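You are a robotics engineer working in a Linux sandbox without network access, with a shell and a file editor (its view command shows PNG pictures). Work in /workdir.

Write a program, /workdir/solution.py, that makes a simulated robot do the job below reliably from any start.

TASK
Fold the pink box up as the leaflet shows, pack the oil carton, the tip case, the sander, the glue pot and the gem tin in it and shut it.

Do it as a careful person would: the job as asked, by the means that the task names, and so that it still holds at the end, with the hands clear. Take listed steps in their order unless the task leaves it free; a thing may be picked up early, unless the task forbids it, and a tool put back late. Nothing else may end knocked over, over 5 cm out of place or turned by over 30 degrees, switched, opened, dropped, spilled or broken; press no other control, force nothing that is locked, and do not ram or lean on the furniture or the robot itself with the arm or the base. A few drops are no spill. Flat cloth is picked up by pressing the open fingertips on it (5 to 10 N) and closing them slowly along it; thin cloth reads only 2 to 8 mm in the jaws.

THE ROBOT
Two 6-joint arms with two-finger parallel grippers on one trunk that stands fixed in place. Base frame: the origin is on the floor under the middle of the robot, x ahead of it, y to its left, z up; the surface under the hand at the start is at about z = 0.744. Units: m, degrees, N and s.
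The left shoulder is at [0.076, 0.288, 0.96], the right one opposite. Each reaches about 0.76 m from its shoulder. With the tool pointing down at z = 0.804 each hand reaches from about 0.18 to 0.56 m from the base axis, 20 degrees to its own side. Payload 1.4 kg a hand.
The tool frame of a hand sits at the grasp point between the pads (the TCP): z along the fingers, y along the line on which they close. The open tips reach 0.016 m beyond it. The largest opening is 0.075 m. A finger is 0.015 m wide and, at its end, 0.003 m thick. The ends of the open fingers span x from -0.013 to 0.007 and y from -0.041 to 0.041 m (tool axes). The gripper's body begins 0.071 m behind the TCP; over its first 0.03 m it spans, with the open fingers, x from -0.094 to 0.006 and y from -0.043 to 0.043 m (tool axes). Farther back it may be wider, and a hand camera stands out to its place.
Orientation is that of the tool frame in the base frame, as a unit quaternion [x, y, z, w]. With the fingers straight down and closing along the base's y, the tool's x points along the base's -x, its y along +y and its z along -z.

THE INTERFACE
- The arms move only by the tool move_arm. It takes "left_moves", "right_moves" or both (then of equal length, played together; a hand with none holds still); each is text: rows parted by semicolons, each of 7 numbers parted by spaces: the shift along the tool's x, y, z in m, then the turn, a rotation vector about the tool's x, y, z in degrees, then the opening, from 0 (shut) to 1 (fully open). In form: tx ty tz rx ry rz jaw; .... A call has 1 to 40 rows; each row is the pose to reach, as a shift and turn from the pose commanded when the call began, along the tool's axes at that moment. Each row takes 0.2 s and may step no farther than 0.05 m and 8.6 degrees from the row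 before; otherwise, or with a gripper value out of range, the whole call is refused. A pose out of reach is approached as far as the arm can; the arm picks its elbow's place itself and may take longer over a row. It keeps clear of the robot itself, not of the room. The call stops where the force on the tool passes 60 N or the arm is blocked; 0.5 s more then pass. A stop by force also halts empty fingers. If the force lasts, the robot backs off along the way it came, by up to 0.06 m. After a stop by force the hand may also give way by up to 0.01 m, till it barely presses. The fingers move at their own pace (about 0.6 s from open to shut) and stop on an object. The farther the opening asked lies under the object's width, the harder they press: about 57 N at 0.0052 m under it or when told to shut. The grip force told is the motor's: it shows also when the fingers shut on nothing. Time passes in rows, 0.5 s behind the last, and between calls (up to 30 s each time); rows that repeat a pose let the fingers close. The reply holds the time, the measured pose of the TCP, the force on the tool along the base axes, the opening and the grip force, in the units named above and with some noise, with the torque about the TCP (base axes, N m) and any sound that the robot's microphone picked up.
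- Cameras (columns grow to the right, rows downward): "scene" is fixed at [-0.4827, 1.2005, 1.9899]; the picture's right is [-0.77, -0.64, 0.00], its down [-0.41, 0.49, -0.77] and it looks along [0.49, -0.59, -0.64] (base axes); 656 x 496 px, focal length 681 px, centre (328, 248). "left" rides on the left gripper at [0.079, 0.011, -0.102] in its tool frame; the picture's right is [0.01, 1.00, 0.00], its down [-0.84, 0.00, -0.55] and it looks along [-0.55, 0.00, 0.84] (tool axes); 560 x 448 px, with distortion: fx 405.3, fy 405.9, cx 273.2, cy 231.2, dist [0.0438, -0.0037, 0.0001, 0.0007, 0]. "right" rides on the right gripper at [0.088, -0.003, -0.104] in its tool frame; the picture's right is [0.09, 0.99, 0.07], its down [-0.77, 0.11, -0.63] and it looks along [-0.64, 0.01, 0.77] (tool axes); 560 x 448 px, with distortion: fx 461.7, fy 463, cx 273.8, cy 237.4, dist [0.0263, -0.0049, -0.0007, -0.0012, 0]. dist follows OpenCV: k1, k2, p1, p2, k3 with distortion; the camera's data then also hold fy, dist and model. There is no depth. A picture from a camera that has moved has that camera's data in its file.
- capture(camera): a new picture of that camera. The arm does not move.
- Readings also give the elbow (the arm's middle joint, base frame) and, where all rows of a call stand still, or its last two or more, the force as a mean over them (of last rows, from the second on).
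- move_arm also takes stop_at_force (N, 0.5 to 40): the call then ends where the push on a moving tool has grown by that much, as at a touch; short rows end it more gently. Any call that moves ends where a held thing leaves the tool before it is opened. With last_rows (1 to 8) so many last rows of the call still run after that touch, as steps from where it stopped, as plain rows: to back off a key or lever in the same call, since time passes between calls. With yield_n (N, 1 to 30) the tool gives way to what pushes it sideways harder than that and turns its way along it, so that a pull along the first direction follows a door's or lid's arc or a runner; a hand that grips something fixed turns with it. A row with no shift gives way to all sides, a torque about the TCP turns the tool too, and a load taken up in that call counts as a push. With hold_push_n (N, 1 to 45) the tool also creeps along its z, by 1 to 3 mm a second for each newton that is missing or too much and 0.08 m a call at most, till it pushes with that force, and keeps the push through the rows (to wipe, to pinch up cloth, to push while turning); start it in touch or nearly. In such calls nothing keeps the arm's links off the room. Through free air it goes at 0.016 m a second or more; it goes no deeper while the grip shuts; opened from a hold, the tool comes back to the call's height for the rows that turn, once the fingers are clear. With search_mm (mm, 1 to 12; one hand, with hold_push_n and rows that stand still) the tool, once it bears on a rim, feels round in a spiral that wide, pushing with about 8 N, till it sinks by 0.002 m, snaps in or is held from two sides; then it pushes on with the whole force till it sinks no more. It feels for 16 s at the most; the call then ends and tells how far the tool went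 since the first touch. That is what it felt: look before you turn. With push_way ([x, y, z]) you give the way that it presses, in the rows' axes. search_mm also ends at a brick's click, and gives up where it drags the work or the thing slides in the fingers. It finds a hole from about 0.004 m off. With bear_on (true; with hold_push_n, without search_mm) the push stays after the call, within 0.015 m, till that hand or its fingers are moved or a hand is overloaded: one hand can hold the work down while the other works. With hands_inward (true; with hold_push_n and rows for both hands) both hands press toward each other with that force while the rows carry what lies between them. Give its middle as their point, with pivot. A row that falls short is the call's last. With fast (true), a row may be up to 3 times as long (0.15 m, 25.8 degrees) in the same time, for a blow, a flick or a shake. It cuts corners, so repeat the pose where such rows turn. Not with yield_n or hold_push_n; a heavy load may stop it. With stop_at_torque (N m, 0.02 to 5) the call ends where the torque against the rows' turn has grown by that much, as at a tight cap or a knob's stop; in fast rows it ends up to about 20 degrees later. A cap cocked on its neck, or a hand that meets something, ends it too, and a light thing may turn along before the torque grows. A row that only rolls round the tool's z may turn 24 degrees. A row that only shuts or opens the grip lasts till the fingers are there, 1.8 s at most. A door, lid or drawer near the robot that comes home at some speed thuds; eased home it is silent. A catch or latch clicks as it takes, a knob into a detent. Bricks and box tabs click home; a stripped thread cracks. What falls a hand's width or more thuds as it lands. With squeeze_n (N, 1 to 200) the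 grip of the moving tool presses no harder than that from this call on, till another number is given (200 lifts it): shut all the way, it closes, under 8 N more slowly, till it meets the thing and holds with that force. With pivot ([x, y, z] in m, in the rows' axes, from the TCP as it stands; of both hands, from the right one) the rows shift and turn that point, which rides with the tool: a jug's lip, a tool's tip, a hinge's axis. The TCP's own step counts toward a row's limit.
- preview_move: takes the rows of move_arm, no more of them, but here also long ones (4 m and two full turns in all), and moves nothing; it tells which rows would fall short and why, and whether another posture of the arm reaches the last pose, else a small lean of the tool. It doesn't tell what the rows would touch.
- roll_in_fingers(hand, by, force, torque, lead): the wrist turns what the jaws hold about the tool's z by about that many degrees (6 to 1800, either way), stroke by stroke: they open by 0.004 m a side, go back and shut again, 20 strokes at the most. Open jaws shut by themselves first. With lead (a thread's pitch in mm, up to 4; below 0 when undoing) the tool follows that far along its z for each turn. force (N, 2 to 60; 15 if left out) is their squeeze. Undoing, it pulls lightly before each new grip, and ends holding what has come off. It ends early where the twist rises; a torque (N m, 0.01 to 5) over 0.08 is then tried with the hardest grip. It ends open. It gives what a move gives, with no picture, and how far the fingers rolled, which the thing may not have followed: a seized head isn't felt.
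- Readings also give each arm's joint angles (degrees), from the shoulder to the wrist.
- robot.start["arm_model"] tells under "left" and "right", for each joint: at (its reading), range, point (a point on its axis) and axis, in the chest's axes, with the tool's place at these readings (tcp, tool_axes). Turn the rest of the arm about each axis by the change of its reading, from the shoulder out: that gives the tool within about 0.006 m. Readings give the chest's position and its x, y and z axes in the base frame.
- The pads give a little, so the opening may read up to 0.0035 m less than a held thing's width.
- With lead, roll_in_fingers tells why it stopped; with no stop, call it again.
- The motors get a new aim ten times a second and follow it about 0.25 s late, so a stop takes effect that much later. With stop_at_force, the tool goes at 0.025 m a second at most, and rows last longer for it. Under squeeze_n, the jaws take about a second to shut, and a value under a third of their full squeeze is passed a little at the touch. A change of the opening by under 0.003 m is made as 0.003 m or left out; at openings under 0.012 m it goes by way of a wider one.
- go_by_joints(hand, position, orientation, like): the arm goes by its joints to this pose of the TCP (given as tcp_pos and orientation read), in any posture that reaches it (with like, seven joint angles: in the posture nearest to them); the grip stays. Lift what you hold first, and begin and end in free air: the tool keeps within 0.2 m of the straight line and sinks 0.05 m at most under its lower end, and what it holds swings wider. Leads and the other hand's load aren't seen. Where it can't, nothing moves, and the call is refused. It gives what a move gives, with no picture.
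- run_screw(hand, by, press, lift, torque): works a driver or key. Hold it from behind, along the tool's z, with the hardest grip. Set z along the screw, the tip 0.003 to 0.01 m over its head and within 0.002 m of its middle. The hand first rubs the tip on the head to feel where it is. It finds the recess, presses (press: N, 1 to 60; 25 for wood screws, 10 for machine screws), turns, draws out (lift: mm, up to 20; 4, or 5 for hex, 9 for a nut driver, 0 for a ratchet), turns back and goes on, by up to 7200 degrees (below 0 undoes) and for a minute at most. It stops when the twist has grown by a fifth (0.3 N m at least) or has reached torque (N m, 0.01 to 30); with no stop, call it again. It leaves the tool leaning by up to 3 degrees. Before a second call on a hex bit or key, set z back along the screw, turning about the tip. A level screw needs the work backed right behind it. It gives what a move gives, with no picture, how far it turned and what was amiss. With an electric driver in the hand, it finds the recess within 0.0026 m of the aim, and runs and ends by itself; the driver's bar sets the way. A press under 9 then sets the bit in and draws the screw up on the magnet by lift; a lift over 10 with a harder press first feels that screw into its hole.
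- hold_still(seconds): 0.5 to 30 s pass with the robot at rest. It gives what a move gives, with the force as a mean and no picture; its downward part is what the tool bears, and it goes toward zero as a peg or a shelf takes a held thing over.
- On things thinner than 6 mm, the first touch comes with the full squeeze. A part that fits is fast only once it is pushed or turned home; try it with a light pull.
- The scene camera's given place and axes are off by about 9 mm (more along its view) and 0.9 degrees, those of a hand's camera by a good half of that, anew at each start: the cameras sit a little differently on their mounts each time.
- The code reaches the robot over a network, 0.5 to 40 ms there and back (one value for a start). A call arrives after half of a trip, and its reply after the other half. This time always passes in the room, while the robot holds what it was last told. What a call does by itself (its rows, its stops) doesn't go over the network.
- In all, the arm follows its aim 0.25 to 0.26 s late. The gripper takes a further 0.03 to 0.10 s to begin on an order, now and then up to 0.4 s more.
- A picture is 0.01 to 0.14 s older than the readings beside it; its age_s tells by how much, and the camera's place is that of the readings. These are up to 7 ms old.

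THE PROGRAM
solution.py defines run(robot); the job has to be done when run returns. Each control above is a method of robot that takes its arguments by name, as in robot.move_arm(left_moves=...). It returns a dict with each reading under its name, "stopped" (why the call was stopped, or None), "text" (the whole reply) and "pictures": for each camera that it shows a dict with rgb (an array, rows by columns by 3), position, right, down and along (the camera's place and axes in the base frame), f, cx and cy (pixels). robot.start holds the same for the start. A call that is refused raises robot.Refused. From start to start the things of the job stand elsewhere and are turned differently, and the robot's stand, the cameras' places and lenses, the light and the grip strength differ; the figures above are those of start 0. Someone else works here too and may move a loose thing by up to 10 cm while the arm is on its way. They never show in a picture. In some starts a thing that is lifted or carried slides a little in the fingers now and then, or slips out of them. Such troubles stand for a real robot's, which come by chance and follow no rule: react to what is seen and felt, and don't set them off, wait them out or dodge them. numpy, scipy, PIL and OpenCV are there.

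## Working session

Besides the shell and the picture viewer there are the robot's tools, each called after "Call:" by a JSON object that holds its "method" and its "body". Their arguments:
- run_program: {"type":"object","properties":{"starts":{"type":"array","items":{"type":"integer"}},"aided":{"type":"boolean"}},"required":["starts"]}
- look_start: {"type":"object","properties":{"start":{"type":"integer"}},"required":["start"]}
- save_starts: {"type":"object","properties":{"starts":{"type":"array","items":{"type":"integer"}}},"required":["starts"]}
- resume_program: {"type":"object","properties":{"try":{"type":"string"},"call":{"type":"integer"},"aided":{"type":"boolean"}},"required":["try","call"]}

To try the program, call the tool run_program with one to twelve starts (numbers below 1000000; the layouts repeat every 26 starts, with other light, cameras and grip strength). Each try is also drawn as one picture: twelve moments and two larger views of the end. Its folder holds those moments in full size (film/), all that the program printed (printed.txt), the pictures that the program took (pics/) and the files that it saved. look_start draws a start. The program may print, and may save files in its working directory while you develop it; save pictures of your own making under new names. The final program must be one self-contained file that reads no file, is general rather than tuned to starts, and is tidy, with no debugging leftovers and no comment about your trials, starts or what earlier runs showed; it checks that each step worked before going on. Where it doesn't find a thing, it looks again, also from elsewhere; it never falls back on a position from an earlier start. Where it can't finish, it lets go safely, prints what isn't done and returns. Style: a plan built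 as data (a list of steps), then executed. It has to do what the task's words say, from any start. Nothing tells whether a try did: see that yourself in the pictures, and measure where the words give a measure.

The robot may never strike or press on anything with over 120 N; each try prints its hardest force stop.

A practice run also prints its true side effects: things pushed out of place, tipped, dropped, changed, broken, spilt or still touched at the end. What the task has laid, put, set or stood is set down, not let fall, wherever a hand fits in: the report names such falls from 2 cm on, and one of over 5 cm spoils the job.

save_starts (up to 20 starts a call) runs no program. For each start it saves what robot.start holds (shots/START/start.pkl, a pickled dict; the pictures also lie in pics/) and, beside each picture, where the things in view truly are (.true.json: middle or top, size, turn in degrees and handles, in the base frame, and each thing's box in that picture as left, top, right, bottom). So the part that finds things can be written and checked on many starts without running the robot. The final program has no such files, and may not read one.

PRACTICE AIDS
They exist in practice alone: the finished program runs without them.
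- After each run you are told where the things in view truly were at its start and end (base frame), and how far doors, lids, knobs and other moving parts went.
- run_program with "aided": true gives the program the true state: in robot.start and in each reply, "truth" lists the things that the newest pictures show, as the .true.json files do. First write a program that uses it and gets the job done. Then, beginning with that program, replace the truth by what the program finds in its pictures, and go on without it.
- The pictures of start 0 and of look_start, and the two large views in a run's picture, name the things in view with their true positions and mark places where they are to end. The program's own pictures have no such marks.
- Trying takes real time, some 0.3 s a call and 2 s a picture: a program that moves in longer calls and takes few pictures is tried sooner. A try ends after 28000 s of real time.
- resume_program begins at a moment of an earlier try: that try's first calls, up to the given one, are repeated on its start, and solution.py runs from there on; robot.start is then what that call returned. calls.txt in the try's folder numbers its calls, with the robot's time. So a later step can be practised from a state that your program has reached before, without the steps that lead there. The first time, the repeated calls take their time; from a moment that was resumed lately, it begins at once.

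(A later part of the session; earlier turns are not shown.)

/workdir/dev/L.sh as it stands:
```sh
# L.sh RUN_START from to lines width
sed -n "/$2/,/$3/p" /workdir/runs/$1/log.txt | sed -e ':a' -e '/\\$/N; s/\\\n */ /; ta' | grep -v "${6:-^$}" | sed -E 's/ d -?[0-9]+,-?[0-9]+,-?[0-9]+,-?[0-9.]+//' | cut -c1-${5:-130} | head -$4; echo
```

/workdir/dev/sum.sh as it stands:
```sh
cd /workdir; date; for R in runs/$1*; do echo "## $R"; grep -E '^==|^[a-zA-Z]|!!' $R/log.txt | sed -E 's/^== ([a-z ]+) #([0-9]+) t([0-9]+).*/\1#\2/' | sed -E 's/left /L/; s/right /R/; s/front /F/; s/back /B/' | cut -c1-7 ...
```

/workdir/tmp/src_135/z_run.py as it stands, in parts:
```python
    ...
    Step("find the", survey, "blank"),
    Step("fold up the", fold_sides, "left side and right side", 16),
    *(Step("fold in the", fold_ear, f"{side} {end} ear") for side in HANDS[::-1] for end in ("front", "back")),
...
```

Call:
{"method": "run_program", "body": {"starts": [26,29,31,37,41,48,54,64,56,69], "aided": true}}

```text
start 26: the program ran to its end; ended at 1231 s after 745 calls; force stops 0; side effects: none; picture: runs/135_start26/film.png
truly, at the start (base frame, m): pink box middle [0.391, 0.14, 0.746], turned -95.0 degrees; oil carton middle [0.503, -0.237, 0.761], turned 67.0 degrees; pink box inside top [0.393, 0.14, 0.747], turned -95.0 degrees; tip case middle [0.432, -0.192, 0.761], turned -121.0 degrees; sander middle [0.386, -0.177, 0.762], turned -115.0 degrees; glue pot middle [0.342, -0.166, 0.762], turned -162.0 degrees; gem tin middle [0.307, -0.115, 0.762], turned 36.0 degrees; kit goods board middle [0.39, -0.184, 0.748], turned -111.0 degrees; pink box right front ear middle [0.278, 0.03, 0.746], turned to -0.0 degrees (shut 90.0, open 0.0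); pink box wall top middle [0.264, 0.153, 0.746], turned to -0.0 degrees (shut 90.0, open 0.0); pink box front wall middle [0.291, 0.15, 0.746], turned to -0.0 degrees (shut 90.0, open 0.0); pink box inner wall middle [0.237, 0.155, 0.746], turned to 0.0 degrees (shut 90.0, open 0.0); pink box right side middle [0.38, 0.02, 0.746], turned to 0.0 degrees (shut 90.0, open 0.0); pink box left front ear middle [0.301, 0.27, 0.746], turned to -0.0 degrees (shut 90.0, open 0.0); pink box left side middle [0.403, 0.26, 0.746], turned to 0.0 degrees (shut 90.0, open 0.0); pink box right back ear middle [0.48, 0.011, 0.746], turned to 0.0 degrees (shut 90.0, open 0.0)
truly, at the end (base frame, m): pink box middle [0.366, 0.104, 0.746], turned -20.0 degrees; sander middle [0.383, -0.178, 0.762], turned -115.0 degrees; pink box wall top middle [0.341, 0.035, 0.794], turned to 88.0 degrees (shut 90.0, open 0.0); pink box lid middle [0.368, 0.111, 0.794], turned to 92.3 degrees (shut 90.0, open 0.0); pink box lid flap middle [0.344, 0.043, 0.775], turned to 87.3 degrees (shut 90.0, open 0.0); pink box inner wall middle [0.342, 0.039, 0.77], turned to 91.2 degrees (shut 90.0, open 0.0); pink box front wall middle [0.34, 0.032, 0.77], turned to 89.4 degrees (shut 90.0, open 0.0); pink box left back ear middle [0.325, 0.197, 0.77], turned to 89.4 degrees (shut 90.0, open 0.0); pink box back wall middle [0.392, 0.177, 0.77], turned to 87.3 degrees (shut 90.0, open 0.0); pink box left lid wing middle [0.282, 0.139, 0.776], turned to 93.2 degrees (shut 90.0, open 0.0); pink box left side middle [0.275, 0.137, 0.77], turned to 89.8 degrees (shut 90.0, open 0.0); pink box right lid wing middle [0.453, 0.077, 0.776], turned to 91.6 degrees (shut 90.0, open 0.0); pink box right side middle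 [0.457, 0.072, 0.77], turned to 90.1 degrees (shut 90.0, open 0.0); kit goods board middle [0.386, -0.186, 0.748], turned -111.0 degrees; leaflet middle [0.569, 0.525, 0.877], turned -87.0 degrees
truly, parts that move: pink box right front ear turns from 90 (shut) to 0 (open) degrees: -0 at the start, -19.4 to 172 on the way, 89.6 at the end; pink box wall top turns from 90 (shut) to 0 (open) degrees: -0 at the start, -0.2 to 97.2 on the way, 88 at the end; pink box front wall turns from 90 (shut) to 0 (open) degrees: -0 at the start, -3.6 to 90.9 on the way, 89.4 at the end; pink box inner wall turns from 90 (shut) to 0 (open) degrees: 0 at the start, -0.2 to 115.6 on the way, 91.2 at the end; pink box right side turns from 90 (shut) to 0 (open) degrees: 0 at the start, 0 to 143.1 on the way, 90.1 at the end; pink box left front ear turns from 90 (shut) to 0 (open) degrees: -0 at the start, -21.8 to 172 on the way, 89.6 at the end; pink box left side turns from 90 (shut) to 0 (open) degrees: 0 at the start, 0 to 144 on the way, 89.8 at the end; pink box right back ear turns from 90 (shut) to 0 (open) degrees: 0 at the start, -19.3 to 172 on the way, 89.4 at the end

start 29: the program ran to its end; ended at 1434 s after 871 calls; force stops 0; side effects: none; picture: runs/135_start29/film.png
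truly, at the start (base frame, m): pink box middle [0.432, 0.185, 0.749], turned -98.0 degrees; oil carton middle [0.475, -0.04, 0.766], turned 128.0 degrees; pink box inside top [0.434, 0.184, 0.751], turned -98.0 degrees; tip case middle [0.459, -0.105, 0.765], turned -27.0 degrees; sander middle [0.418, -0.153, 0.766], turned 137.0 degrees; glue pot middle [0.398, -0.2, 0.765], turned -120.0 degrees; gem tin middle [0.329, -0.201, 0.765], turned 180.0 degrees; pink box right front ear middle [0.314, 0.08, 0.749], turned to -0.0 degrees (shut 90.0, open 0.0); pink box right side middle [0.415, 0.065, 0.749], turned to 0.0 degrees (shut 90.0, open 0.0); pink box front wall middle [0.333, 0.199, 0.749], turned to -0.0 degrees (shut 90.0, open 0.0); pink box wall top middle [0.305, 0.203, 0.749], turned to -0.0 degrees (shut 90.0, open 0.0); pink box inner wall middle [0.279, 0.207, 0.749], turned to -0.0 degrees (shut 90.0, open 0.0); pink box right back ear middle [0.514, 0.051, 0.749], turned to 0.0 degrees (shut 90.0, open 0.0); kit goods board middle [0.412, -0.143, 0.752], turned -40.0 degrees; pink box back wall middle [0.532, 0.17, 0.749], turned to -0.0 degrees (shut 90.0, open 0.0); pink box left front ear middle [0.348, 0.318, 0.749], turned to -0.0 degrees (shut 90.0, open 0.0)
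truly, at the end (base frame, m): pink box middle [0.358, 0.11, 0.749], turned -20.0 degrees; pink box wall top middle [0.333, 0.041, 0.798], turned to 82.5 degrees (shut 90.0, open 0.0); pink box lid middle [0.36, 0.117, 0.799], turned to 91.5 degrees (shut 90.0, open 0.0); pink box lid flap middle [0.336, 0.049, 0.78], turned to 87.9 degrees (shut 90.0, open 0.0); pink box inner wall middle [0.334, 0.045, 0.775], turned to 96.5 degrees (shut 90.0, open 0.0); pink box front wall middle [0.332, 0.038, 0.773], turned to 89.4 degrees (shut 90.0, open 0.0); pink box left front ear middle [0.27, 0.064, 0.773], turned to 89.6 degrees (shut 90.0, open 0.0); pink box left back ear middle [0.318, 0.203, 0.773], turned to 89.4 degrees (shut 90.0, open 0.0); pink box left lid wing middle [0.273, 0.145, 0.78], turned to 92.3 degrees (shut 90.0, open 0.0); pink box left side middle [0.267, 0.143, 0.773], turned to 90.0 degrees (shut 90.0, open 0.0); pink box back wall middle [0.384, 0.183, 0.773], turned to 87.3 degrees (shut 90.0, open 0.0); pink box right lid wing middle [0.444, 0.083, 0.781], turned to 96.5 degrees (shut 90.0, open 0.0); pink box right side middle [0.449, 0.077, 0.773], turned to 90.2 degrees (shut 90.0, open 0.0); kit goods board middle [0.413, -0.141, 0.752], turned -41.0 degrees
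truly, parts that move: pink box right front ear turns from 90 (shut) to 0 (open) degrees: -0 at the start, -22.8 to 172 on the way, 89.6 at the end; pink box right side turns from 90 (shut) to 0 (open) degrees: 0 at the start, 0 to 144.4 on the way, 90.2 at the end; pink box front wall turns from 90 (shut) to 0 (open) degrees: -0 at the start, -0.8 to 91 on the way, 89.4 at the end; pink box wall top turns from 90 (shut) to 0 (open) degrees: -0 at the start, -0 to 98.9 on the way, 82.5 at the end; pink box inner wall turns from 90 (shut) to 0 (open) degrees: -0 at the start, -0 to 121.2 on the way, 96.5 at the end; pink box right back ear turns from 90 (shut) to 0 (open) degrees: 0 at the start, -22.8 to 172 on the way, 89.4 at the end; pink box back wall turns from 90 (shut) to 0 (open) degrees: -0 at the start, -1.1 to 90.8 on the way, 87.3 at the end; pink box left front ear turns from 90 (shut) to 0 (open) degrees: -0 at the start, -25.5 to 172 on the way, 89.6 at the end

start 31: the program ran to its end; ended at 1254 s after 758 calls; force stops 0; side effects: none; picture: runs/135_start31/film.png
truly, at the start (base frame, m): pink box middle [0.463, 0.114, 0.742], turned -84.0 degrees; oil carton middle [0.548, -0.236, 0.758], turned 41.0 degrees; pink box inside top [0.465, 0.115, 0.744], turned -84.0 degrees; tip case middle [0.488, -0.221, 0.757], turned -121.0 degrees; sander middle [0.447, -0.2, 0.758], turned 60.0 degrees; glue pot middle [0.396, -0.16, 0.757], turned 28.0 degrees; gem tin middle [0.372, -0.09, 0.757], turned 9.0 degrees; pink box inner wall middle [0.309, 0.097, 0.742], turned to 0.0 degrees (shut 90.0, open 0.0); pink box wall top middle [0.336, 0.1, 0.742], turned to -0.0 degrees (shut 90.0, open 0.0); pink box front wall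 middle [0.363, 0.103, 0.742], turned to -0.0 degrees (shut 90.0, open 0.0); pink box right front ear middle [0.374, -0.017, 0.742], turned to -0.0 degrees (shut 90.0, open 0.0); pink box left front ear middle [0.348, 0.223, 0.742], turned to -0.0 degrees (shut 90.0, open 0.0); kit goods board middle [0.445, -0.178, 0.745], turned -130.0 degrees; pink box right side middle [0.476, -0.006, 0.742], turned to 0.0 degrees (shut 90.0, open 0.0); pink box left side middle [0.45, 0.234, 0.742], turned to 0.0 degrees (shut 90.0, open 0.0); pink box back wall middle [0.563, 0.125, 0.742], turned to -0.0 degrees (shut 90.0, open 0.0)
truly, at the end (base frame, m): pink box middle [0.375, 0.098, 0.742], turned -21.0 degrees; pink box wall top middle [0.349, 0.03, 0.79], turned to 88.6 degrees (shut 90.0, open 0.0); pink box lid middle [0.378, 0.105, 0.792], turned to 91.1 degrees (shut 90.0, open 0.0); pink box lid flap middle [0.352, 0.037, 0.775], turned to 88.3 degrees (shut 90.0, open 0.0); pink box left back ear middle [0.336, 0.192, 0.766], turned to 89.4 degrees (shut 90.0, open 0.0); pink box inner wall middle [0.35, 0.033, 0.767], turned to 90.6 degrees (shut 90.0, open 0.0); pink box front wall middle [0.348, 0.027, 0.766], turned to 89.4 degrees (shut 90.0, open 0.0); pink box left lid wing middle [0.291, 0.134, 0.774], turned to 93.2 degrees (shut 90.0, open 0.0); pink box back wall middle [0.403, 0.171, 0.766], turned to 87.2 degrees (shut 90.0, open 0.0); pink box left side middle [0.285, 0.133, 0.766], turned to 90.3 degrees (shut 90.0, open 0.0); pink box right lid wing middle [0.461, 0.069, 0.774], turned to 92.9 degrees (shut 90.0, open 0.0); pink box right side middle [0.465, 0.064, 0.766], turned to 89.9 degrees (shut 90.0, open 0.0); kit goods board middle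 [0.446, -0.179, 0.745], turned -130.0 degrees
truly, parts that move: pink box inner wall turns from 90 (shut) to 0 (open) degrees: 0 at the start, 0 to 118.3 on the way, 90.6 at the end; pink box wall top turns from 90 (shut) to 0 (open) degrees: -0 at the start, -0 to 98 on the way, 88.6 at the end; pink box front wall turns from 90 (shut) to 0 (open) degrees: -0 at the start, -0.8 to 91.3 on the way, 89.4 at the end; pink box right front ear turns from 90 (shut) to 0 (open) degrees: -0 at the start, -19.9 to 172 on the way, 89.6 at the end; pink box left front ear turns from 90 (shut) to 0 (open) degrees: -0 at the start, -13.7 to 172 on the way, 89.6 at the end; pink box right side turns from 90 (shut) to 0 (open) degrees: 0 at the start, 0 to 143.3 on the way, 89.9 at the end; pink box left side turns from 90 (shut) to 0 (open) degrees: 0 at the start, 0 to 141.1 on the way, 90.3 at the end; pink box back wall turns from 90 (shut) to 0 (open) degrees: -0 at the start, -1.2 to 90.6 on the way, 87.2 at the end

start 37: the program ran to its end; ended at 1359 s after 769 calls; force stops 0; side effects: none; picture: runs/135_start37/film.png
truly, at the start (base frame, m): pink box middle [0.395, 0.171, 0.739], turned -84.0 degrees; oil carton middle [0.435, -0.043, 0.755], turned 101.0 degrees; pink box inside top [0.397, 0.171, 0.74], turned -84.0 degrees; tip case middle [0.494, -0.051, 0.755], turned -64.0 degrees; sander middle [0.552, -0.029, 0.756], turned 148.0 degrees; glue pot middle [0.333, -0.014, 0.755], turned -30.0 degrees; gem tin middle [0.384, -0.095, 0.755], turned -144.0 degrees; kit goods board middle [0.447, -0.052, 0.742], turned -89.0 degrees; pink box right front ear middle [0.307, 0.04, 0.739], turned to -0.0 degrees (shut 90.0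, open 0.0); pink box front wall middle [0.295, 0.16, 0.739], turned to -0.0 degrees (shut 90.0, open 0.0); pink box wall top middle [0.268, 0.157, 0.739], turned to -0.0 degrees (shut 90.0, open 0.0); pink box inner wall middle [0.241, 0.154, 0.739], turned to -0.0 degrees (shut 90.0, open 0.0); pink box right side middle [0.409, 0.051, 0.739], turned to 0.0 degrees (shut 90.0, open 0.0); pink box left front ear middle [0.28, 0.279, 0.739], turned to -0.0 degrees (shut 90.0, open 0.0); pink box left side middle [0.382, 0.291, 0.739], turned to 0.0 degrees (shut 90.0, open 0.0); pink box right back ear middle [0.508, 0.063, 0.739], turned to 0.0 degrees (shut 90.0, open 0.0)
truly, at the end (base frame, m): pink box middle [0.361, 0.131, 0.739], turned -10.0 degrees; pink box wall top middle [0.348, 0.058, 0.787], turned to 84.6 degrees (shut 90.0, open 0.0); pink box lid middle [0.362, 0.138, 0.786], turned to 93.3 degrees (shut 90.0, open 0.0); pink box lid flap middle [0.349, 0.067, 0.765], turned to 86.4 degrees (shut 90.0, open 0.0); pink box inner wall middle [0.349, 0.062, 0.764], turned to 94.5 degrees (shut 90.0, open 0.0); pink box left front ear middle [0.282, 0.071, 0.763], turned to 89.6 degrees (shut 90.0, open 0.0); pink box front wall middle [0.347, 0.055, 0.763], turned to 89.4 degrees (shut 90.0, open 0.0); pink box left back ear middle [0.306, 0.215, 0.763], turned to 89.4 degrees (shut 90.0, open 0.0); pink box left lid wing middle [0.273, 0.151, 0.768], turned to 93.6 degrees (shut 90.0, open 0.0); pink box left side middle [0.266, 0.148, 0.763], turned to 90.3 degrees (shut 90.0, open 0.0); pink box back wall middle [0.375, 0.207, 0.763], turned to 87.4 degrees (shut 90.0, open 0.0); pink box right lid wing middle [0.452, 0.118, 0.768], turned to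 92.5 degrees (shut 90.0, open 0.0); pink box right side middle [0.456, 0.113, 0.763], turned to 90.0 degrees (shut 90.0, open 0.0); kit goods board middle [0.449, -0.049, 0.742], turned -89.0 degrees
truly, parts that move: pink box right front ear turns from 90 (shut) to 0 (open) degrees: -0 at the start, -23.6 to 172 on the way, 89.6 at the end; pink box front wall turns from 90 (shut) to 0 (open) degrees: -0 at the start, -1.3 to 91.3 on the way, 89.4 at the end; pink box wall top turns from 90 (shut) to 0 (open) degrees: -0 at the start, -0 to 98.4 on the way, 84.6 at the end; pink box inner wall turns from 90 (shut) to 0 (open) degrees: -0 at the start, -0 to 121.2 on the way, 94.5 at the end; pink box right side turns from 90 (shut) to 0 (open) degrees: 0 at the start, 0 to 144.6 on the way, 90 at the end; pink box left front ear turns from 90 (shut) to 0 (open) degrees: -0 at the start, -23.8 to 172 on the way, 89.6 at the end; pink box left side turns from 90 (shut) to 0 (open) degrees: 0 at the start, 0 to 144.6 on the way, 90.3 at the end; pink box right back ear turns from 90 (shut) to 0 (open) degrees: 0 at the start, -23.6 to 172 on the way, 89.4 at the end

start 41: the program ran to its end; ended at 1311 s after 795 calls; force stops 0; side effects: none; picture: runs/135_start41/film.png
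truly, at the start (base frame, m): pink box middle [0.407, 0.054, 0.741], turned -92.0 degrees; oil carton middle [0.534, -0.373, 0.757], turned 80.0 degrees; pink box inside top [0.409, 0.054, 0.742], turned -92.0 degrees; tip case middle [0.472, -0.321, 0.756], turned 96.0 degrees; sander middle [0.426, -0.288, 0.757], turned 80.0 degrees; glue pot middle [0.368, -0.253, 0.757], turned 171.0 degrees; gem tin middle [0.367, -0.18, 0.758], turned -13.0 degrees; pink box wall top middle [0.279, 0.059, 0.741], turned to -0.0 degrees (shut 90.0, open 0.0); pink box inner wall middle [0.252, 0.06, 0.741], turned to 0.0 degrees (shut 90.0, open 0.0); pink box front wall middle [0.307, 0.058, 0.741], turned to -0.0 degrees (shut 90.0, open 0.0); pink box right front ear middle [0.301, -0.063, 0.741], turned to -0.0 degrees (shut 90.0, open 0.0); pink box right side middle [0.403, -0.067, 0.741], turned to 0.0 degrees (shut 90.0, open 0.0); pink box left front ear middle [0.309, 0.178, 0.741], turned to -0.0 degrees (shut 90.0, open 0.0); pink box left side middle [0.412, 0.175, 0.741], turned to 0.0 degrees (shut 90.0, open 0.0); pink box back wall middle [0.508, 0.05, 0.741], turned to -0.0 degrees (shut 90.0, open 0.0); kit goods board middle [0.444, -0.285, 0.744], turned -131.0 degrees
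truly, at the end (base frame, m): pink box middle [0.362, 0.096, 0.741], turned -20.0 degrees; pink box wall top middle [0.336, 0.027, 0.789], turned to 87.1 degrees (shut 90.0, open 0.0); pink box lid middle [0.364, 0.103, 0.79], turned to 91.8 degrees (shut 90.0, open 0.0); pink box lid flap middle [0.339, 0.035, 0.771], turned to 87.7 degrees (shut 90.0, open 0.0); pink box inner wall middle [0.338, 0.031, 0.765], turned to 92.0 degrees (shut 90.0, open 0.0); pink box front wall middle [0.335, 0.024, 0.765], turned to 89.4 degrees (shut 90.0, open 0.0); pink box left back ear middle [0.322, 0.189, 0.765], turned to 89.4 degrees (shut 90.0, open 0.0); pink box left lid wing middle [0.278, 0.131, 0.772], turned to 92.2 degrees (shut 90.0, open 0.0); pink box left side middle [0.271, 0.13, 0.765], turned to 90.0 degrees (shut 90.0, open 0.0); pink box back wall middle [0.389, 0.169, 0.765], turned to 87.3 degrees (shut 90.0, open 0.0); pink box right lid wing middle [0.449, 0.068, 0.772], turned to 93.4 degrees (shut 90.0, open 0.0); pink box right side middle [0.452, 0.063, 0.765], turned to 90.3 degrees (shut 90.0, open 0.0); kit goods board middle [0.445, -0.284, 0.744], turned -131.0 degrees; leaflet middle [0.646, 0.432, 0.872], turned -87.0 degrees
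truly, parts that move: pink box wall top turns from 90 (shut) to 0 (open) degrees: -0 at the start, -0 to 98.5 on the way, 87.1 at the end; pink box inner wall turns from 90 (shut) to 0 (open) degrees: 0 at the start, -1.4 to 119.1 on the way, 92 at the end; pink box front wall turns from 90 (shut) to 0 (open) degrees: -0 at the start, -3.4 to 90.8 on the way, 89.4 at the end; pink box right front ear turns from 90 (shut) to 0 (open) degrees: -0 at the start, -9.3 to 172 on the way, 89.6 at the end; pink box right side turns from 90 (shut) to 0 (open) degrees: 0 at the start, 0 to 144.1 on the way, 90.3 at the end; pink box left front ear turns from 90 (shut) to 0 (open) degrees: -0 at the start, -17.4 to 172 on the way, 89.6 at the end; pink box left side turns from 90 (shut) to 0 (open) degrees: 0 at the start, 0 to 142.3 on the way, 90 at the end; pink box back wall turns from 90 (shut) to 0 (open) degrees: -0 at the start, -0.9 to 90.6 on the way, 87.3 at the end

start 48: the program ran to its end; ended at 1063 s after 734 calls; force stops 0; side effects: none; picture: runs/135_start48/film.png
truly, at the start (base frame, m): pink box middle [0.478, 0.217, 0.734], turned -90.0 degrees; oil carton middle [0.571, -0.018, 0.75], turned 103.0 degrees; pink box inside top [0.48, 0.217, 0.735], turned -90.0 degrees; tip case middle [0.633, -0.009, 0.749], turned -90.0 degrees; sander middle [0.498, -0.004, 0.75], turned -69.0 degrees; glue pot middle [0.382, 0.022, 0.75], turned 91.0 degrees; gem tin middle [0.436, -0.002, 0.749], turned -61.0 degrees; pink box inner wall middle [0.323, 0.217, 0.734], turned to 0.0 degrees (shut 90.0, open 0.0); pink box wall top middle [0.35, 0.217, 0.734], turned to -0.0 degrees (shut 90.0, open 0.0); pink box front wall middle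 [0.377, 0.217, 0.734], turned to -0.0 degrees (shut 90.0, open 0.0); pink box right front ear middle [0.376, 0.096, 0.734], turned to -0.0 degrees (shut 90.0, open 0.0); pink box left front ear middle [0.375, 0.337, 0.734], turned to -0.0 degrees (shut 90.0, open 0.0); pink box right side middle [0.478, 0.096, 0.734], turned to 0.0 degrees (shut 90.0, open 0.0); pink box left side middle [0.478, 0.338, 0.734], turned to 0.0 degrees (shut 90.0, open 0.0); pink box back wall middle [0.579, 0.217, 0.734], turned to -0.0 degrees (shut 90.0, open 0.0); pink box right back ear middle [0.578, 0.097, 0.734], turned to 0.0 degrees (shut 90.0, open 0.0)
truly, at the end (base frame, m): pink box middle [0.412, 0.096, 0.75], turned -42.0 degrees; oil carton middle [0.573, -0.019, 0.75], turned 101.0 degrees; pink box inside top [0.413, 0.097, 0.751], turned -42.0 degrees; tip case middle [0.633, -0.009, 0.749], turned -90.0 degrees; sander middle [0.499, -0.027, 0.75], turned -73.0 degrees; glue pot middle [0.384, -0.003, 0.75], turned 90.0 degrees; pink box left lid wing middle [0.44, 0.29, 0.814], turned to 0.3 degrees (shut 90.0, open 0.0); pink box wall top middle [0.37, 0.05, 0.812], turned to 88.2 degrees (shut 90.0, open 0.0); pink box inner wall middle [0.369, 0.049, 0.788], turned to 91.0 degrees (shut 90.0, open 0.0); pink box front wall middle [0.364, 0.044, 0.789], turned to 89.4 degrees (shut 90.0, open 0.0); pink box lid flap middle [0.546, 0.243, 0.888], turned to 48.7 degrees (shut 90.0, open 0.0); pink box left side middle [0.344, 0.164, 0.773], turned to 90.1 degrees (shut 90.0, open 0.0); pink box lid middle [0.52, 0.214, 0.812], turned to 27.4 degrees (shut 90.0, open 0.0); pink box right side middle [0.486, 0.034, 0.773], turned to 89.8 degrees (shut 90.0, open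 0.0); pink box left back ear middle [0.412, 0.198, 0.758], turned to 91.3 degrees (shut 90.0, open 0.0); pink box right back ear middle [0.515, 0.105, 0.758], turned to 90.5 degrees (shut 90.0, open 0.0)
truly, parts that move: pink box inner wall turns from 90 (shut) to 0 (open) degrees: 0 at the start, 0 to 122.7 on the way, 91 at the end; pink box wall top turns from 90 (shut) to 0 (open) degrees: -0 at the start, -0 to 98.1 on the way, 88.2 at the end; pink box front wall turns from 90 (shut) to 0 (open) degrees: -0 at the start, -0.1 to 91.1 on the way, 89.4 at the end; pink box right front ear turns from 90 (shut) to 0 (open) degrees: -0 at the start, -25.4 to 172 on the way, 89.6 at the end; pink box left front ear turns from 90 (shut) to 0 (open) degrees: -0 at the start, -27.6 to 172 on the way, 89.6 at the end; pink box right side turns from 90 (shut) to 0 (open) degrees: 0 at the start, 0 to 145.2 on the way, 89.8 at the end; pink box left side turns from 90 (shut) to 0 (open) degrees: 0 at the start, 0 to 146 on the way, 90.1 at the end; pink box back wall turns from 90 (shut) to 0 (open) degrees: -0 at the start, -0.9 to 66.2 on the way, 37.9 at the end

start 54: the program ran to its end; ended at 1237 s after 746 calls; force stops 0; side effects: none; picture: runs/135_start54/film.png
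truly, at the start (base frame, m): pink box middle [0.451, 0.2, 0.741], turned -82.0 degrees; oil carton middle [0.339, -0.073, 0.757], turned -93.0 degrees; pink box inside top [0.452, 0.2, 0.742], turned -82.0 degrees; tip case middle [0.419, -0.074, 0.756], turned -98.0 degrees; sander middle [0.466, -0.109, 0.757], turned 50.0 degrees; glue pot middle [0.517, -0.117, 0.757], turned -18.0 degrees; gem tin middle [0.552, -0.156, 0.757], turned -85.0 degrees; pink box inner wall middle [0.297, 0.179, 0.741], turned to -0.0 degrees (shut 90.0, open 0.0); pink box wall top middle [0.324, 0.183, 0.741], turned to -0.0 degrees (shut 90.0, open 0.0); pink box right front ear middle [0.365, 0.067, 0.741], turned to -0.0 degrees (shut 90.0, open 0.0); pink box front wall middle [0.351, 0.187, 0.741], turned to -0.0 degrees (shut 90.0, open 0.0); pink box right side middle [0.467, 0.08, 0.741], turned to 0.0 degrees (shut 90.0, open 0.0); pink box left front ear middle [0.333, 0.306, 0.741], turned to -0.0 degrees (shut 90.0, open 0.0); kit goods board middle [0.461, -0.094, 0.744], turned 76.0 degrees; pink box left side middle [0.435, 0.32, 0.741], turned to 0.0 degrees (shut 90.0, open 0.0); pink box right back ear middle [0.566, 0.094, 0.741], turned to 0.0 degrees (shut 90.0, open 0.0)
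truly, at the end (base frame, m): pink box middle [0.365, 0.115, 0.741], turned -20.0 degrees; pink box inside top [0.366, 0.117, 0.742], turned -20.0 degrees; pink box wall top middle [0.34, 0.046, 0.789], turned to 88.6 degrees (shut 90.0, open 0.0); pink box lid middle [0.368, 0.122, 0.788], turned to 93.2 degrees (shut 90.0, open 0.0); pink box lid flap middle [0.343, 0.054, 0.768], turned to 86.5 degrees (shut 90.0, open 0.0); pink box inner wall middle [0.342, 0.049, 0.765], turned to 90.5 degrees (shut 90.0, open 0.0); pink box front wall middle [0.339, 0.043, 0.765], turned to 89.4 degrees (shut 90.0, open 0.0); pink box left back ear middle [0.325, 0.208, 0.765], turned to 89.4 degrees (shut 90.0, open 0.0); pink box left lid wing middle [0.281, 0.15, 0.77], turned to 93.1 degrees (shut 90.0, open 0.0); pink box left side middle [0.275, 0.148, 0.765], turned to 90.4 degrees (shut 90.0, open 0.0); pink box back wall middle [0.392, 0.188, 0.765], turned to 87.4 degrees (shut 90.0, open 0.0); pink box right lid wing middle [0.453, 0.088, 0.77], turned to 92.0 degrees (shut 90.0, open 0.0); pink box right side middle [0.456, 0.082, 0.765], turned to 90.3 degrees (shut 90.0, open 0.0); kit goods board middle [0.46, -0.091, 0.744], turned 77.0 degrees
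truly, parts that move: pink box inner wall turns from 90 (shut) to 0 (open) degrees: -0 at the start, -0 to 117.3 on the way, 90.5 at the end; pink box wall top turns from 90 (shut) to 0 (open) degrees: -0 at the start, -0 to 97.8 on the way, 88.6 at the end; pink box right front ear turns from 90 (shut) to 0 (open) degrees: -0 at the start, -23.6 to 172 on the way, 89.6 at the end; pink box front wall turns from 90 (shut) to 0 (open) degrees: -0 at the start, -0.4 to 91.3 on the way, 89.4 at the end; pink box right side turns from 90 (shut) to 0 (open) degrees: 0 at the start, 0 to 144.7 on the way, 90.3 at the end; pink box left front ear turns from 90 (shut) to 0 (open) degrees: -0 at the start, -16.9 to 172 on the way, 89.6 at the end; pink box left side turns from 90 (shut) to 0 (open) degrees: 0 at the start, 0 to 142.2 on the way, 90.4 at the end; pink box right back ear turns from 90 (shut) to 0 (open) degrees: 0 at the start, -23.6 to 172 on the way, 89.4 at the end

start 64: the program ran to its end; ended at 1262 s after 722 calls; force stops 0; side effects: none; picture: runs/135_start64/film.png
truly, at the start (base frame, m): pink box middle [0.446, 0.083, 0.738], turned -95.0 degrees; oil carton middle [0.59, -0.176, 0.754], turned -69.0 degrees; pink box inside top [0.447, 0.083, 0.739], turned -95.0 degrees; tip case middle [0.539, -0.201, 0.753], turned -83.0 degrees; sander middle [0.47, -0.169, 0.754], turned -65.0 degrees; glue pot middle [0.375, -0.158, 0.754], turned 157.0 degrees; gem tin middle [0.417, -0.234, 0.755], turned -136.0 degrees; pink box inner wall middle [0.291, 0.096, 0.738], turned to -0.0 degrees (shut 90.0, open 0.0); pink box wall top middle [0.318, 0.094, 0.738], turned to -0.0 degrees (shut 90.0, open 0.0); pink box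 front wall middle [0.345, 0.091, 0.738], turned to -0.0 degrees (shut 90.0, open 0.0); pink box right front ear middle [0.334, -0.029, 0.738], turned to -0.0 degrees (shut 90.0, open 0.0); pink box left front ear middle [0.353, 0.212, 0.738], turned to -0.0 degrees (shut 90.0, open 0.0); pink box right side middle [0.436, -0.037, 0.738], turned to 0.0 degrees (shut 90.0, open 0.0); kit goods board middle [0.487, -0.193, 0.741], turned -88.0 degrees; pink box left side middle [0.455, 0.204, 0.738], turned to 0.0 degrees (shut 90.0, open 0.0); pink box back wall middle [0.546, 0.075, 0.738], turned to -0.0 degrees (shut 90.0, open 0.0)
truly, at the end (base frame, m): pink box middle [0.406, 0.104, 0.738], turned -19.0 degrees; pink box wall top middle [0.383, 0.034, 0.786], turned to 87.2 degrees (shut 90.0, open 0.0); pink box lid middle [0.408, 0.111, 0.786], turned to 92.5 degrees (shut 90.0, open 0.0); pink box lid flap middle [0.385, 0.042, 0.766], turned to 87.1 degrees (shut 90.0, open 0.0); pink box inner wall middle [0.384, 0.038, 0.763], turned to 91.9 degrees (shut 90.0, open 0.0); pink box front wall middle [0.382, 0.031, 0.762], turned to 89.4 degrees (shut 90.0, open 0.0); pink box left front ear middle [0.319, 0.056, 0.762], turned to 89.6 degrees (shut 90.0, open 0.0); pink box left back ear middle [0.363, 0.196, 0.762], turned to 89.4 degrees (shut 90.0, open 0.0); pink box left lid wing middle [0.321, 0.137, 0.768], turned to 93.4 degrees (shut 90.0, open 0.0); pink box left side middle [0.314, 0.135, 0.762], turned to 89.2 degrees (shut 90.0, open 0.0); pink box back wall middle [0.431, 0.178, 0.762], turned to 87.4 degrees (shut 90.0, open 0.0); pink box right lid wing middle [0.493, 0.079, 0.768], turned to 94.7 degrees (shut 90.0, open 0.0); pink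 box right side middle [0.497, 0.073, 0.762], turned to 90.5 degrees (shut 90.0, open 0.0); kit goods board middle [0.488, -0.192, 0.741], turned -88.0 degrees
truly, parts that move: pink box inner wall turns from 90 (shut) to 0 (open) degrees: -0 at the start, -0 to 120.3 on the way, 91.9 at the end; pink box wall top turns from 90 (shut) to 0 (open) degrees: -0 at the start, -0 to 98.2 on the way, 87.2 at the end; pink box front wall turns from 90 (shut) to 0 (open) degrees: -0 at the start, -0 to 91.2 on the way, 89.4 at the end; pink box right front ear turns from 90 (shut) to 0 (open) degrees: -0 at the start, -20 to 172 on the way, 89.6 at the end; pink box left front ear turns from 90 (shut) to 0 (open) degrees: -0 at the start, -24.4 to 172 on the way, 89.6 at the end; pink box right side turns from 90 (shut) to 0 (open) degrees: 0 at the start, 0 to 143.3 on the way, 90.5 at the end; pink box left side turns from 90 (shut) to 0 (open) degrees: 0 at the start, 0 to 145 on the way, 89.2 at the end; pink box back wall turns from 90 (shut) to 0 (open) degrees: -0 at the start, -0.9 to 90.6 on the way, 87.4 at the end

start 56: the program ran to its end; ended at 1420 s after 847 calls; force stops 0; side effects: none; picture: runs/135_start56/film.png
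truly, at the start (base frame, m): pink box middle [0.387, 0.178, 0.734], turned -101.0 degrees; oil carton middle [0.349, -0.235, 0.75], turned -8.0 degrees; pink box inside top [0.388, 0.178, 0.736], turned -101.0 degrees; tip case middle [0.342, -0.169, 0.75], turned -158.0 degrees; sander middle [0.351, -0.109, 0.751], turned -19.0 degrees; glue pot middle [0.385, -0.033, 0.75], turned 23.0 degrees; gem tin middle [0.33, -0.059, 0.751], turned -121.0 degrees; kit goods board middle [0.358, -0.118, 0.737], turned 176.0 degrees; pink box right front ear middle [0.263, 0.079, 0.734], turned to -0.0 degrees (shut 90.0, open 0.0); pink box front wall middle [0.288, 0.197, 0.734], turned to -0.0 degrees (shut 90.0, open 0.0); pink box right side middle [0.364, 0.06, 0.734], turned to 0.0 degrees (shut 90.0, open 0.0); pink box wall top middle [0.261, 0.203, 0.734], turned to -0.0 degrees (shut 90.0, open 0.0); pink box inner wall middle [0.234, 0.208, 0.734], turned to 0.0 degrees (shut 90.0, open 0.0); pink box right back ear middle [0.462, 0.041, 0.734], turned to 0.0 degrees (shut 90.0, open 0.0); pink box left front ear middle [0.309, 0.316, 0.734], turned to -0.0 degrees (shut 90.0, open 0.0); pink box back wall middle [0.486, 0.159, 0.734], turned to -0.0 degrees (shut 90.0, open 0.0)
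truly, at the end (base frame, m): pink box middle [0.363, 0.131, 0.734], turned -10.0 degrees; pink box inside top [0.363, 0.133, 0.736], turned -10.0 degrees; pink box wall top middle [0.35, 0.059, 0.783], turned to 84.9 degrees (shut 90.0, open 0.0); pink box lid middle [0.364, 0.138, 0.781], turned to 93.4 degrees (shut 90.0, open 0.0); pink box lid flap middle [0.351, 0.067, 0.76], turned to 86.3 degrees (shut 90.0, open 0.0); pink box inner wall middle [0.351, 0.063, 0.759], turned to 94.3 degrees (shut 90.0, open 0.0); pink box left back ear middle [0.307, 0.216, 0.758], turned to 89.4 degrees (shut 90.0, open 0.0); pink box front wall middle [0.349, 0.056, 0.758], turned to 89.4 degrees (shut 90.0, open 0.0); pink box left front ear middle [0.284, 0.071, 0.758], turned to 89.6 degrees (shut 90.0, open 0.0); pink box back wall middle [0.376, 0.208, 0.758], turned to 87.4 degrees (shut 90.0, open 0.0); pink box left lid wing middle [0.274, 0.152, 0.763], turned to 93.5 degrees (shut 90.0, open 0.0); pink box left side middle [0.268, 0.148, 0.758], turned to 90.1 degrees (shut 90.0, open 0.0); pink box right lid wing middle [0.453, 0.12, 0.763], turned to 93.0 degrees (shut 90.0, open 0.0); pink box right side middle [0.458, 0.115, 0.758], turned to 89.4 degrees (shut 90.0, open 0.0); kit goods board middle [0.356, -0.123, 0.737], turned 176.0 degrees; leaflet middle [0.59, 0.564, 0.865], turned -98.0 degrees
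truly, parts that move: pink box right front ear turns from 90 (shut) to 0 (open) degrees: -0 at the start, -19.8 to 172 on the way, 89.6 at the end; pink box front wall turns from 90 (shut) to 0 (open) degrees: -0 at the start, -0.4 to 91.2 on the way, 89.4 at the end; pink box right side turns from 90 (shut) to 0 (open) degrees: 0 at the start, 0 to 143.2 on the way, 89.4 at the end; pink box wall top turns from 90 (shut) to 0 (open) degrees: -0 at the start, -0 to 98.8 on the way, 84.9 at the end; pink box inner wall turns from 90 (shut) to 0 (open) degrees: 0 at the start, 0 to 121.8 on the way, 94.3 at the end; pink box right back ear turns from 90 (shut) to 0 (open) degrees: 0 at the start, -19.8 to 172 on the way, 89.4 at the end; pink box left front ear turns from 90 (shut) to 0 (open) degrees: -0 at the start, -22.7 to 172 on the way, 89.6 at the end; pink box back wall turns from 90 (shut) to 0 (open) degrees: -0 at the start, -1.3 to 90.7 on the way, 87.4 at the end

start 69: the program ran to its end; ended at 1270 s after 781 calls; force stops 0; side effects: none; picture: runs/135_start69/film.png
truly, at the start (base frame, m): pink box middle [0.422, 0.049, 0.739], turned -132.0 degrees; oil carton middle [0.434, -0.371, 0.756], turned 170.0 degrees; pink box inside top [0.423, 0.048, 0.741], turned -132.0 degrees; tip case middle [0.403, -0.318, 0.755], turned 20.0 degrees; sander middle [0.375, -0.247, 0.757], turned 11.0 degrees; glue pot middle [0.316, -0.201, 0.755], turned -33.0 degrees; gem tin middle [0.351, -0.139, 0.756], turned -28.0 degrees; kit goods board middle [0.361, -0.268, 0.742], turned -152.0 degrees; pink box right front ear middle [0.265, 0.027, 0.739], turned to -0.0 degrees (shut 90.0, open 0.0); pink box right side middle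 [0.342, -0.042, 0.739], turned to 0.0 degrees (shut 90.0, open 0.0); pink box front wall middle [0.346, 0.116, 0.739], turned to -0.0 degrees (shut 90.0, open 0.0); pink box wall top middle [0.326, 0.134, 0.739], turned to -0.0 degrees (shut 90.0, open 0.0); pink box inner wall middle [0.306, 0.152, 0.739], turned to 0.0 degrees (shut 90.0, open 0.0); pink box right back ear middle [0.417, -0.108, 0.739], turned to 0.0 degrees (shut 90.0, open 0.0); pink box right lid wing middle [0.498, -0.166, 0.739], turned to 0.0 degrees (shut 90.0, open 0.0); pink box back wall middle [0.497, -0.018, 0.739], turned to -0.0 degrees (shut 90.0, open 0.0)
truly, at the end (base frame, m): pink box middle [0.368, 0.088, 0.739], turned -20.0 degrees; pink box wall top middle [0.343, 0.019, 0.787], turned to 86.9 degrees (shut 90.0, open 0.0); pink box lid middle [0.371, 0.095, 0.787], turned to 92.4 degrees (shut 90.0, open 0.0); pink box lid flap middle [0.346, 0.027, 0.768], turned to 87.1 degrees (shut 90.0, open 0.0); pink box inner wall middle [0.344, 0.023, 0.764], turned to 92.2 degrees (shut 90.0, open 0.0); pink box front wall middle [0.342, 0.016, 0.763], turned to 89.4 degrees (shut 90.0, open 0.0); pink box left front ear middle [0.28, 0.042, 0.763], turned to 89.6 degrees (shut 90.0, open 0.0); pink box left back ear middle [0.329, 0.181, 0.763], turned to 89.4 degrees (shut 90.0, open 0.0); pink box left lid wing middle [0.284, 0.124, 0.769], turned to 90.6 degrees (shut 90.0, open 0.0); pink box left side middle [0.278, 0.121, 0.763], turned to 90.2 degrees (shut 90.0, open 0.0); pink box back wall middle [0.395, 0.161, 0.763], turned to 87.3 degrees (shut 90.0, open 0.0); pink box right lid wing middle [0.455, 0.06, 0.769], turned to 93.3 degrees (shut 90.0, open 0.0);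 pink box right side middle [0.459, 0.055, 0.763], turned to 90.1 degrees (shut 90.0, open 0.0); leaflet middle [0.636, 0.427, 0.87], turned -90.0 degrees; kit goods board middle [0.362, -0.268, 0.742], turned -152.0 degrees
truly, parts that move: pink box right front ear turns from 90 (shut) to 0 (open) degrees: -0 at the start, -19.5 to 172 on the way, 89.6 at the end; pink box right side turns from 90 (shut) to 0 (open) degrees: 0 at the start, 0 to 143 on the way, 90.1 at the end; pink box front wall turns from 90 (shut) to 0 (open) degrees: -0 at the start, -2.5 to 91 on the way, 89.4 at the end; pink box wall top turns from 90 (shut) to 0 (open) degrees: -0 at the start, -0 to 98.2 on the way, 86.9 at the end; pink box inner wall turns from 90 (shut) to 0 (open) degrees: 0 at the start, 0 to 121.1 on the way, 92.2 at the end; pink box right back ear turns from 90 (shut) to 0 (open) degrees: 0 at the start, -19.4 to 172 on the way, 89.4 at the end; pink box right lid wing turns from 90 (shut) to 0 (open) degrees: 0 at the start, 0 to 172 on the way, 93.3 at the end; pink box back wall turns from 90 (shut) to 0 (open) degrees: -0 at the start, -0.7 to 90.6 on the way, 87.3 at the end
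```

```bash
cd /workdir; for s in 26 29 31 37 41 48 54 64 56 69; do echo -n "$s: "; grep -E '^==|^[a-zA-Z]|!!' runs/135_start$s/log.txt | sed -E 's/ t[0-9]+ cpu[0-9]+//; s/^== //; s/left side and right side/sides/; s/left /L/g; s/right /R/g; s/front /F/; s/back /B/; s/.*!! [0-9]+ /!/; s/stopped in row.*tool.*/left/; s/heard: click, click//; s/the (.)forearm leant on something, up to/\1lean/; s/out of reach, approached.*/oor/; s/ #/#/' | tr '\n' ' ' | cut -c1-520; echo; done; bash dev/L.sh 135_start26 '== oil' '== lid' 40 200 '\.stand'
```

```text
26: blank#0 sides#41 RFear#129 RBear#179 LFear#211 LBear#243 Fwall#275 ! Bwall#378 Lwing#440 !Rlean 7 N !Rlean 7 N Rwing#502 !Llean 8 N !Llean 7 N flap#562 oil carton#578 tip case#705 sander#705 glue pot#705 gem tin#705 lid#705 end#745 

29: blank#0 sides#41 RFear#130 RBear#180 LFear#216 LBear#264 Fwall#296 !Lhand oor Fwall: a pose was out of reach ! Bwall#481 Lwing#539 Rwing#587 !left flap#636 oil carton#652 oil carton: the fingers missed the glue pot tip case#813 sander#813 glue pot#834 gem tin#834 lid#834 end#871 

31: blank#0 sides#41 RFear#144 RBear#178 LFear#225 LBear#257 Fwall#289 ! Bwall#365 Lwing#430 Rwing#477 flap#539 oil carton#556 tip case#720 sander#720 glue pot#720 gem tin#720 lid#720 end#758 

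37: blank#0 sides#41 RFear#136 RBear#187 LFear#239 LBear#286 Fwall#318 ! Bwall#389 Lwing#459 Rwing#522 flap#582 oil carton#598 tip case#639 sander#664 glue pot#711 gem tin#734 lid#734 end#769 

41: blank#0 sides#41 RFear#126 RBear#184 LFear#221 LBear#253 Fwall#290 ! Bwall#391 !Llean 4 N !Llean 4 N Lwing#468 Rwing#530 !left flap#594 oil carton#611 tip case#757 sander#757 glue pot#757 gem tin#757 lid#757 end#795 

48: blank#0 sides#41 RFear#142 RBear#189 LFear#241 LBear#288 Fwall#320 ! Bwall#444 !Lhand oor Bwall: a pose was out of reach Bwall: the box is not to be made out Bwall: the box is not where it was Bwall: the box is not to be made out Bwall: the box is not where it was Bwall: the box is not to be made out Bwall: the box is not where it was GAVE UP Bwall end#734 

54: blank#0 sides#41 RFear#131 RBear#164 LFear#235 LBear#282 Fwall#314 ! Bwall#392 Lwing#445 Rwing#507 flap#568 oil carton#584 tip case#619 sander#646 glue pot#667 gem tin#687 lid#707 end#746 

64: blank#0 sides#41 RFear#125 RBear#159 LFear#192 LBear#224 Fwall#256 ! Bwall#322 !left Lwing#420 !left Rwing#485 !Llean 8 N !Llean 6 N flap#547 oil carton#563 tip case#588 sander#624 glue pot#644 gem tin#665 lid#685 end#722 

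56: blank#0 sides#41 RFear#150 RBear#220 LFear#294 LBear#326 Fwall#358 ! Bwall#451 Lwing#503 !Rlean 4 N !Rlean 4 N Rwing#562 flap#623 oil carton#639 tip case#679 sander#737 glue pot#763 gem tin#788 lid#812 end#847 

69: blank#0 sides#41 RFear#162 RBear#209 LFear#242 LBear#274 Fwall#306 ! Bwall#376 Lwing#455 !left Rwing#521 flap#582 oil carton#599 tip case#654 sander#674 glue pot#695 gem tin#718 lid#745 end#781 

== oil carton #578 t909 cpu103
  sight v199 glu -10,-3,0 tip -10,-4,0 san -10,-3,-1
  sight v202 gem -11,-4,0 glu -11,-3,0 san -11,-3,-0
  sight v205 oil -10,-4,-0 tip -9,-4,-0 san -9,-3,-1
 > stow #593
  glance v208 0.76 (359,103,-20) 
  sight v209 gem -6,-4,0 glu -6,-5,0 san -4,-2,-1
    settle 1,2,0 e -1,1,-1  gap 30.6  gap 30.6  settle 0,0,0 e -2,-1,-1  sight v212 gem -6,-3,0 IN -20,-67
 > stow #616
  glance v215 0.76 (360,103,-20) 
  sight v216 glu -6,-4,0 san -5,-5,-1
    settle 0,0,0 e -1,-1,-1  gap 34.2  gap 34.2  settle 0,0,0 e -3,-2,-0  sight v219 glu -5,-3,0 IN -20,-26
 > stow #638
  glance v222 0.69 (361,103,-21) BW=36/?
  sight v223 oil -8,-5,-0 tip -10,-5,-0 san -8,-2,-1
    settle 2,1,0 e 1,-0,-0  gap 35.3  gap 35.3  settle 0,-0,0 e -2,-3,-0  sight v226 tip -6,-2,-1 IN 25,-43 san -14,228,7 IN 28,-45
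    settle -1,-2,0 e -1,-1,-2  sight v229 oil -8,-5,-0
 > stow #685
  glance v232 0.74 (361,103,-20) LW=97/95 RW=98/?
  sight v233 oil -8,-2,-0
    settle 0,0,0 e -2,-0,0  gap 31.3  gap 31.3  settle 0,0,0 e -3,-4,0  sight v236 oil -5,-3,-1 IN -19,34
== tip case #705 t1074 cpu126
== sander #705 t1074 cpu126
== glue pot #705 t1074 cpu126
== gem tin #705 t1074 cpu126
== lid #705 t1074 cpu126
```

```bash
cd /workdir && cat src/l_pack.py
```

```text
GOODS = ("oil carton", "tip case", "sander", "glue pot", "gem tin")
# Places on the floor (mm) that leave room for the fingers, the wings and the flap.
CUBOID_SLOTS = [(29, -41, 0), (29, 37, 0), (-21, 40, 0)]
TIN_SLOTS = [(-21, -21, 0), (-21, -62, 0)]


def free_slots(job, good):
    slots = np.array(TIN_SLOTS if good.round else CUBOID_SLOTS) / 1000
    taken = sum((other.block.distance(slots) < 0.01 for other in job.packed.values()), np.zeros(len(slots)))
    return slots[taken == taken.min()] + CARD / 2 * Z


def floor_at(job, place):
    place = np.r_[place[:2], job.box.origin[2]]
    on_board, in_box = (block.distance(place) < 0.001 for block in (job.planner.obstacles["board"], job.box.slab("floor")))
    return job.planner.table + (CARD if in_box else BOARD * on_board)


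def tick_off(job):
    """Count as packed what lies in the box, clear of where the wings and the flap come down."""
    for name, good in list(job.goods.items()):
        inside = replace(good, origin=(good.origin - job.box.origin) @ rot(Z, job.box.turn),
                         turn=0 if good.round else good.turn - job.box.turn)
        u, v, _ = inside.corners.T
        if -0.058 < u.min() and u.max() < 0.08 and abs(v).max() < 0.089:
            forget(job, name)
            job.packed[name] = inside


def note(job, goods):
    job.goods |= goods
    job.planner.obstacles |= {name: good.block for name, good in goods.items()}
    return goods


def sight(job, views):
    """Note the unpacked goods that the views show, and return them."""
    return note(job, {name: good for view in views for name, good in find_goods(view, partial(floor_at, job)).items()
                      if name not in job.packed})


def forget(job, name):
    del job.planner.obstacles[name]
    return job.goods.pop(name)


def seek(job, name, *first):
    """Look for a thing: at the given places, then on and around the board and the box."""
    board, box = job.planner.obstacles["board"], job.box.origin
    board.high[2] = BOARD  # from now on each thing on it is kept clear of singly
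    around = [board.shift + board.turn @ (x, y, 0) for x, y in ((0, 0), (0.13, 0), (-0.13, 0), (0, 0.1), (0, -0.1))]
    for place, swing in zip((*first, *around, (board.shift + box) / 2, box), cycle((-30, 10))):
        with suppress(Failed):
            if name in sight(job, job.pictures([box, place], swing, 78)[:2]):
                return tick_off(job)
    raise Failed(f"the {name} is nowhere to be seen")


def effort(job, good):
    """The cost of the best way to pick a thing up."""
    return min(job.planner.rate(picking(h, good), repeat(job.box), 1)[1][0] for h in HANDS)


def rake(job, name):
    """Rake a thing over the board to where it is easier to pick up. Tells whether that was worth while."""
    def trouble(by):
        way = good.corners + np.linspace(0.3, 1, 4)[:, None, None] * by
        room = min([other.block.distance(way).mean(0).min() for other in job.goods.values()], default=1)
        moved = replace(good, origin=good.origin + by)
        return effort(job, moved) + 0.4 * shortfall(max(room, 0), 0.015) + 50 * max(board.distance(moved.origin + 0.3 * by), 0)

    board, now, good = job.planner.obstacles["board"], effort(job, job.goods[name]), forget(job, name)
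    length, turn = grid((0.04, 0.07), np.arange(0, 360, 30) + good.turn)
    shifts = length[:, None] * rot(Z, turn)[:, :, 0]
    troubles = np.array([trouble(by) for by in shifts])
    note(job, {name: good})
    strokes = [raking(h, name, good, shifts[k], troubles[k] - troubles.min()) for k in np.argsort(troubles)[:8] for h in HANDS]
    choice = job.cheapest(([job.box] * 5, [stroke, job.viewer(OTHER[stroke.hand], job.box.origin, 5)]) for stroke in strokes)
    if troubles.min() + choice[0] / 2 + 0.3 > now:
        return False
    hand, way, _ = job.engage(choice)
    forget(job, name)
    job.rig.settle(hand, way[1:])
    seek(job, name, way[3].at)
    return True


@contextmanager
def carrying(job, hand):
    """If a move fails, lower what the hand holds before it is let go."""
    try:
        yield
    except Failed:
        aim = job.rig.aim[hand].about(TIP)
        if job.rig.gap(hand) > 0.012:
            job.rig.move({hand: replace(aim.shifted((floor_at(job, aim.at) + 0.01 - aim.at[2]) * Z), jaw=0)}, 0.04)
        raise


def stow(job, name):
    """Take a thing with a light grip, set it down in its slot and see where it lies."""
    def draft(box, hand):
        return [box] * 8, [packing(hand, planned, box, free_slots(job, planned)), job.viewer(OTHER[hand], box.origin, 8)]

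    rig, planned = job.rig, job.goods[name]
    hand, way, _ = job.engage(job.stand(draft, (0.34, 0.04, -25)))
    box = job.box
    job.glance()
    forget(job, name)
    if name not in sight(job, [job.eyes.take(hand)]):
        before, job.unseen[name] = job.unseen.get(name), planned
        if not (before and before.near(planned)):
            raise Failed(f"the {name} is not to be seen from close by")
        note(job, {name: planned})  # a look from elsewhere has shown that it does lie here
    good = job.goods[name]
    if not good.near(planned):
        raise Failed(f"the {name} is not where it was")
    good = replace(forget(job, name), turn=planned.turn + wrap(good.turn - planned.turn, 180))
    _, above, hover, grasp, lifted = (aim.carried(planned, good) for aim in way[:5])
    over, low, laid = (replace(aim.carried(box, job.box), jaw=0) for aim in way[5:])

    rig.squeeze = 7
    rig.move({hand: above})
    if rig.settle(hand, [hover, grasp])[2] < -0.006:
        raise Failed(f"the fingers do not get down beside the {name}")
    rig.move({hand: [replace(rig.aim[hand], jaw=0)] * 2}, rows=8)
    job.expect(hand, 0.018, 0.045, f"the fingers missed the {name}")
    with carrying(job, hand):
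        rig.move({hand: replace(lifted, jaw=0)})
        rig.travel(job.planner.route({hand: over}, job.box)[0], {hand: over})
        job.expect(hand, 0.012, 0.045, f"the {name} has slipped out")
        rig.settle(hand, [low, replace(laid, force=-Z)])
    jaw = (rig.gap(hand) + 0.012) / OPENING
    rig.move({hand: [replace(rig.aim[hand], jaw=jaw), replace(over, jaw=jaw)]}, rows=5)
    rig.squeeze = 200
    seek(job, name, job.box.origin, laid.at)


def pack(job, name):
    """A thing that is hard to get at waits for the easier ones, or is raked to a better place."""
    for missing in (other for other in GOODS if other not in job.goods | job.packed):
        with suppress(Failed):
            seek(job, missing)
    if name not in job.packed and job.goods:
        efforts = {other: effort(job, good) for other, good in job.goods.items()}
        first = name if efforts.get(name, 1) < 0.7 else min(efforts, key=efforts.get)
        if efforts[first] < 0.7 or not rake(job, first):
            stow(job, first)
    return name in job.packed
```

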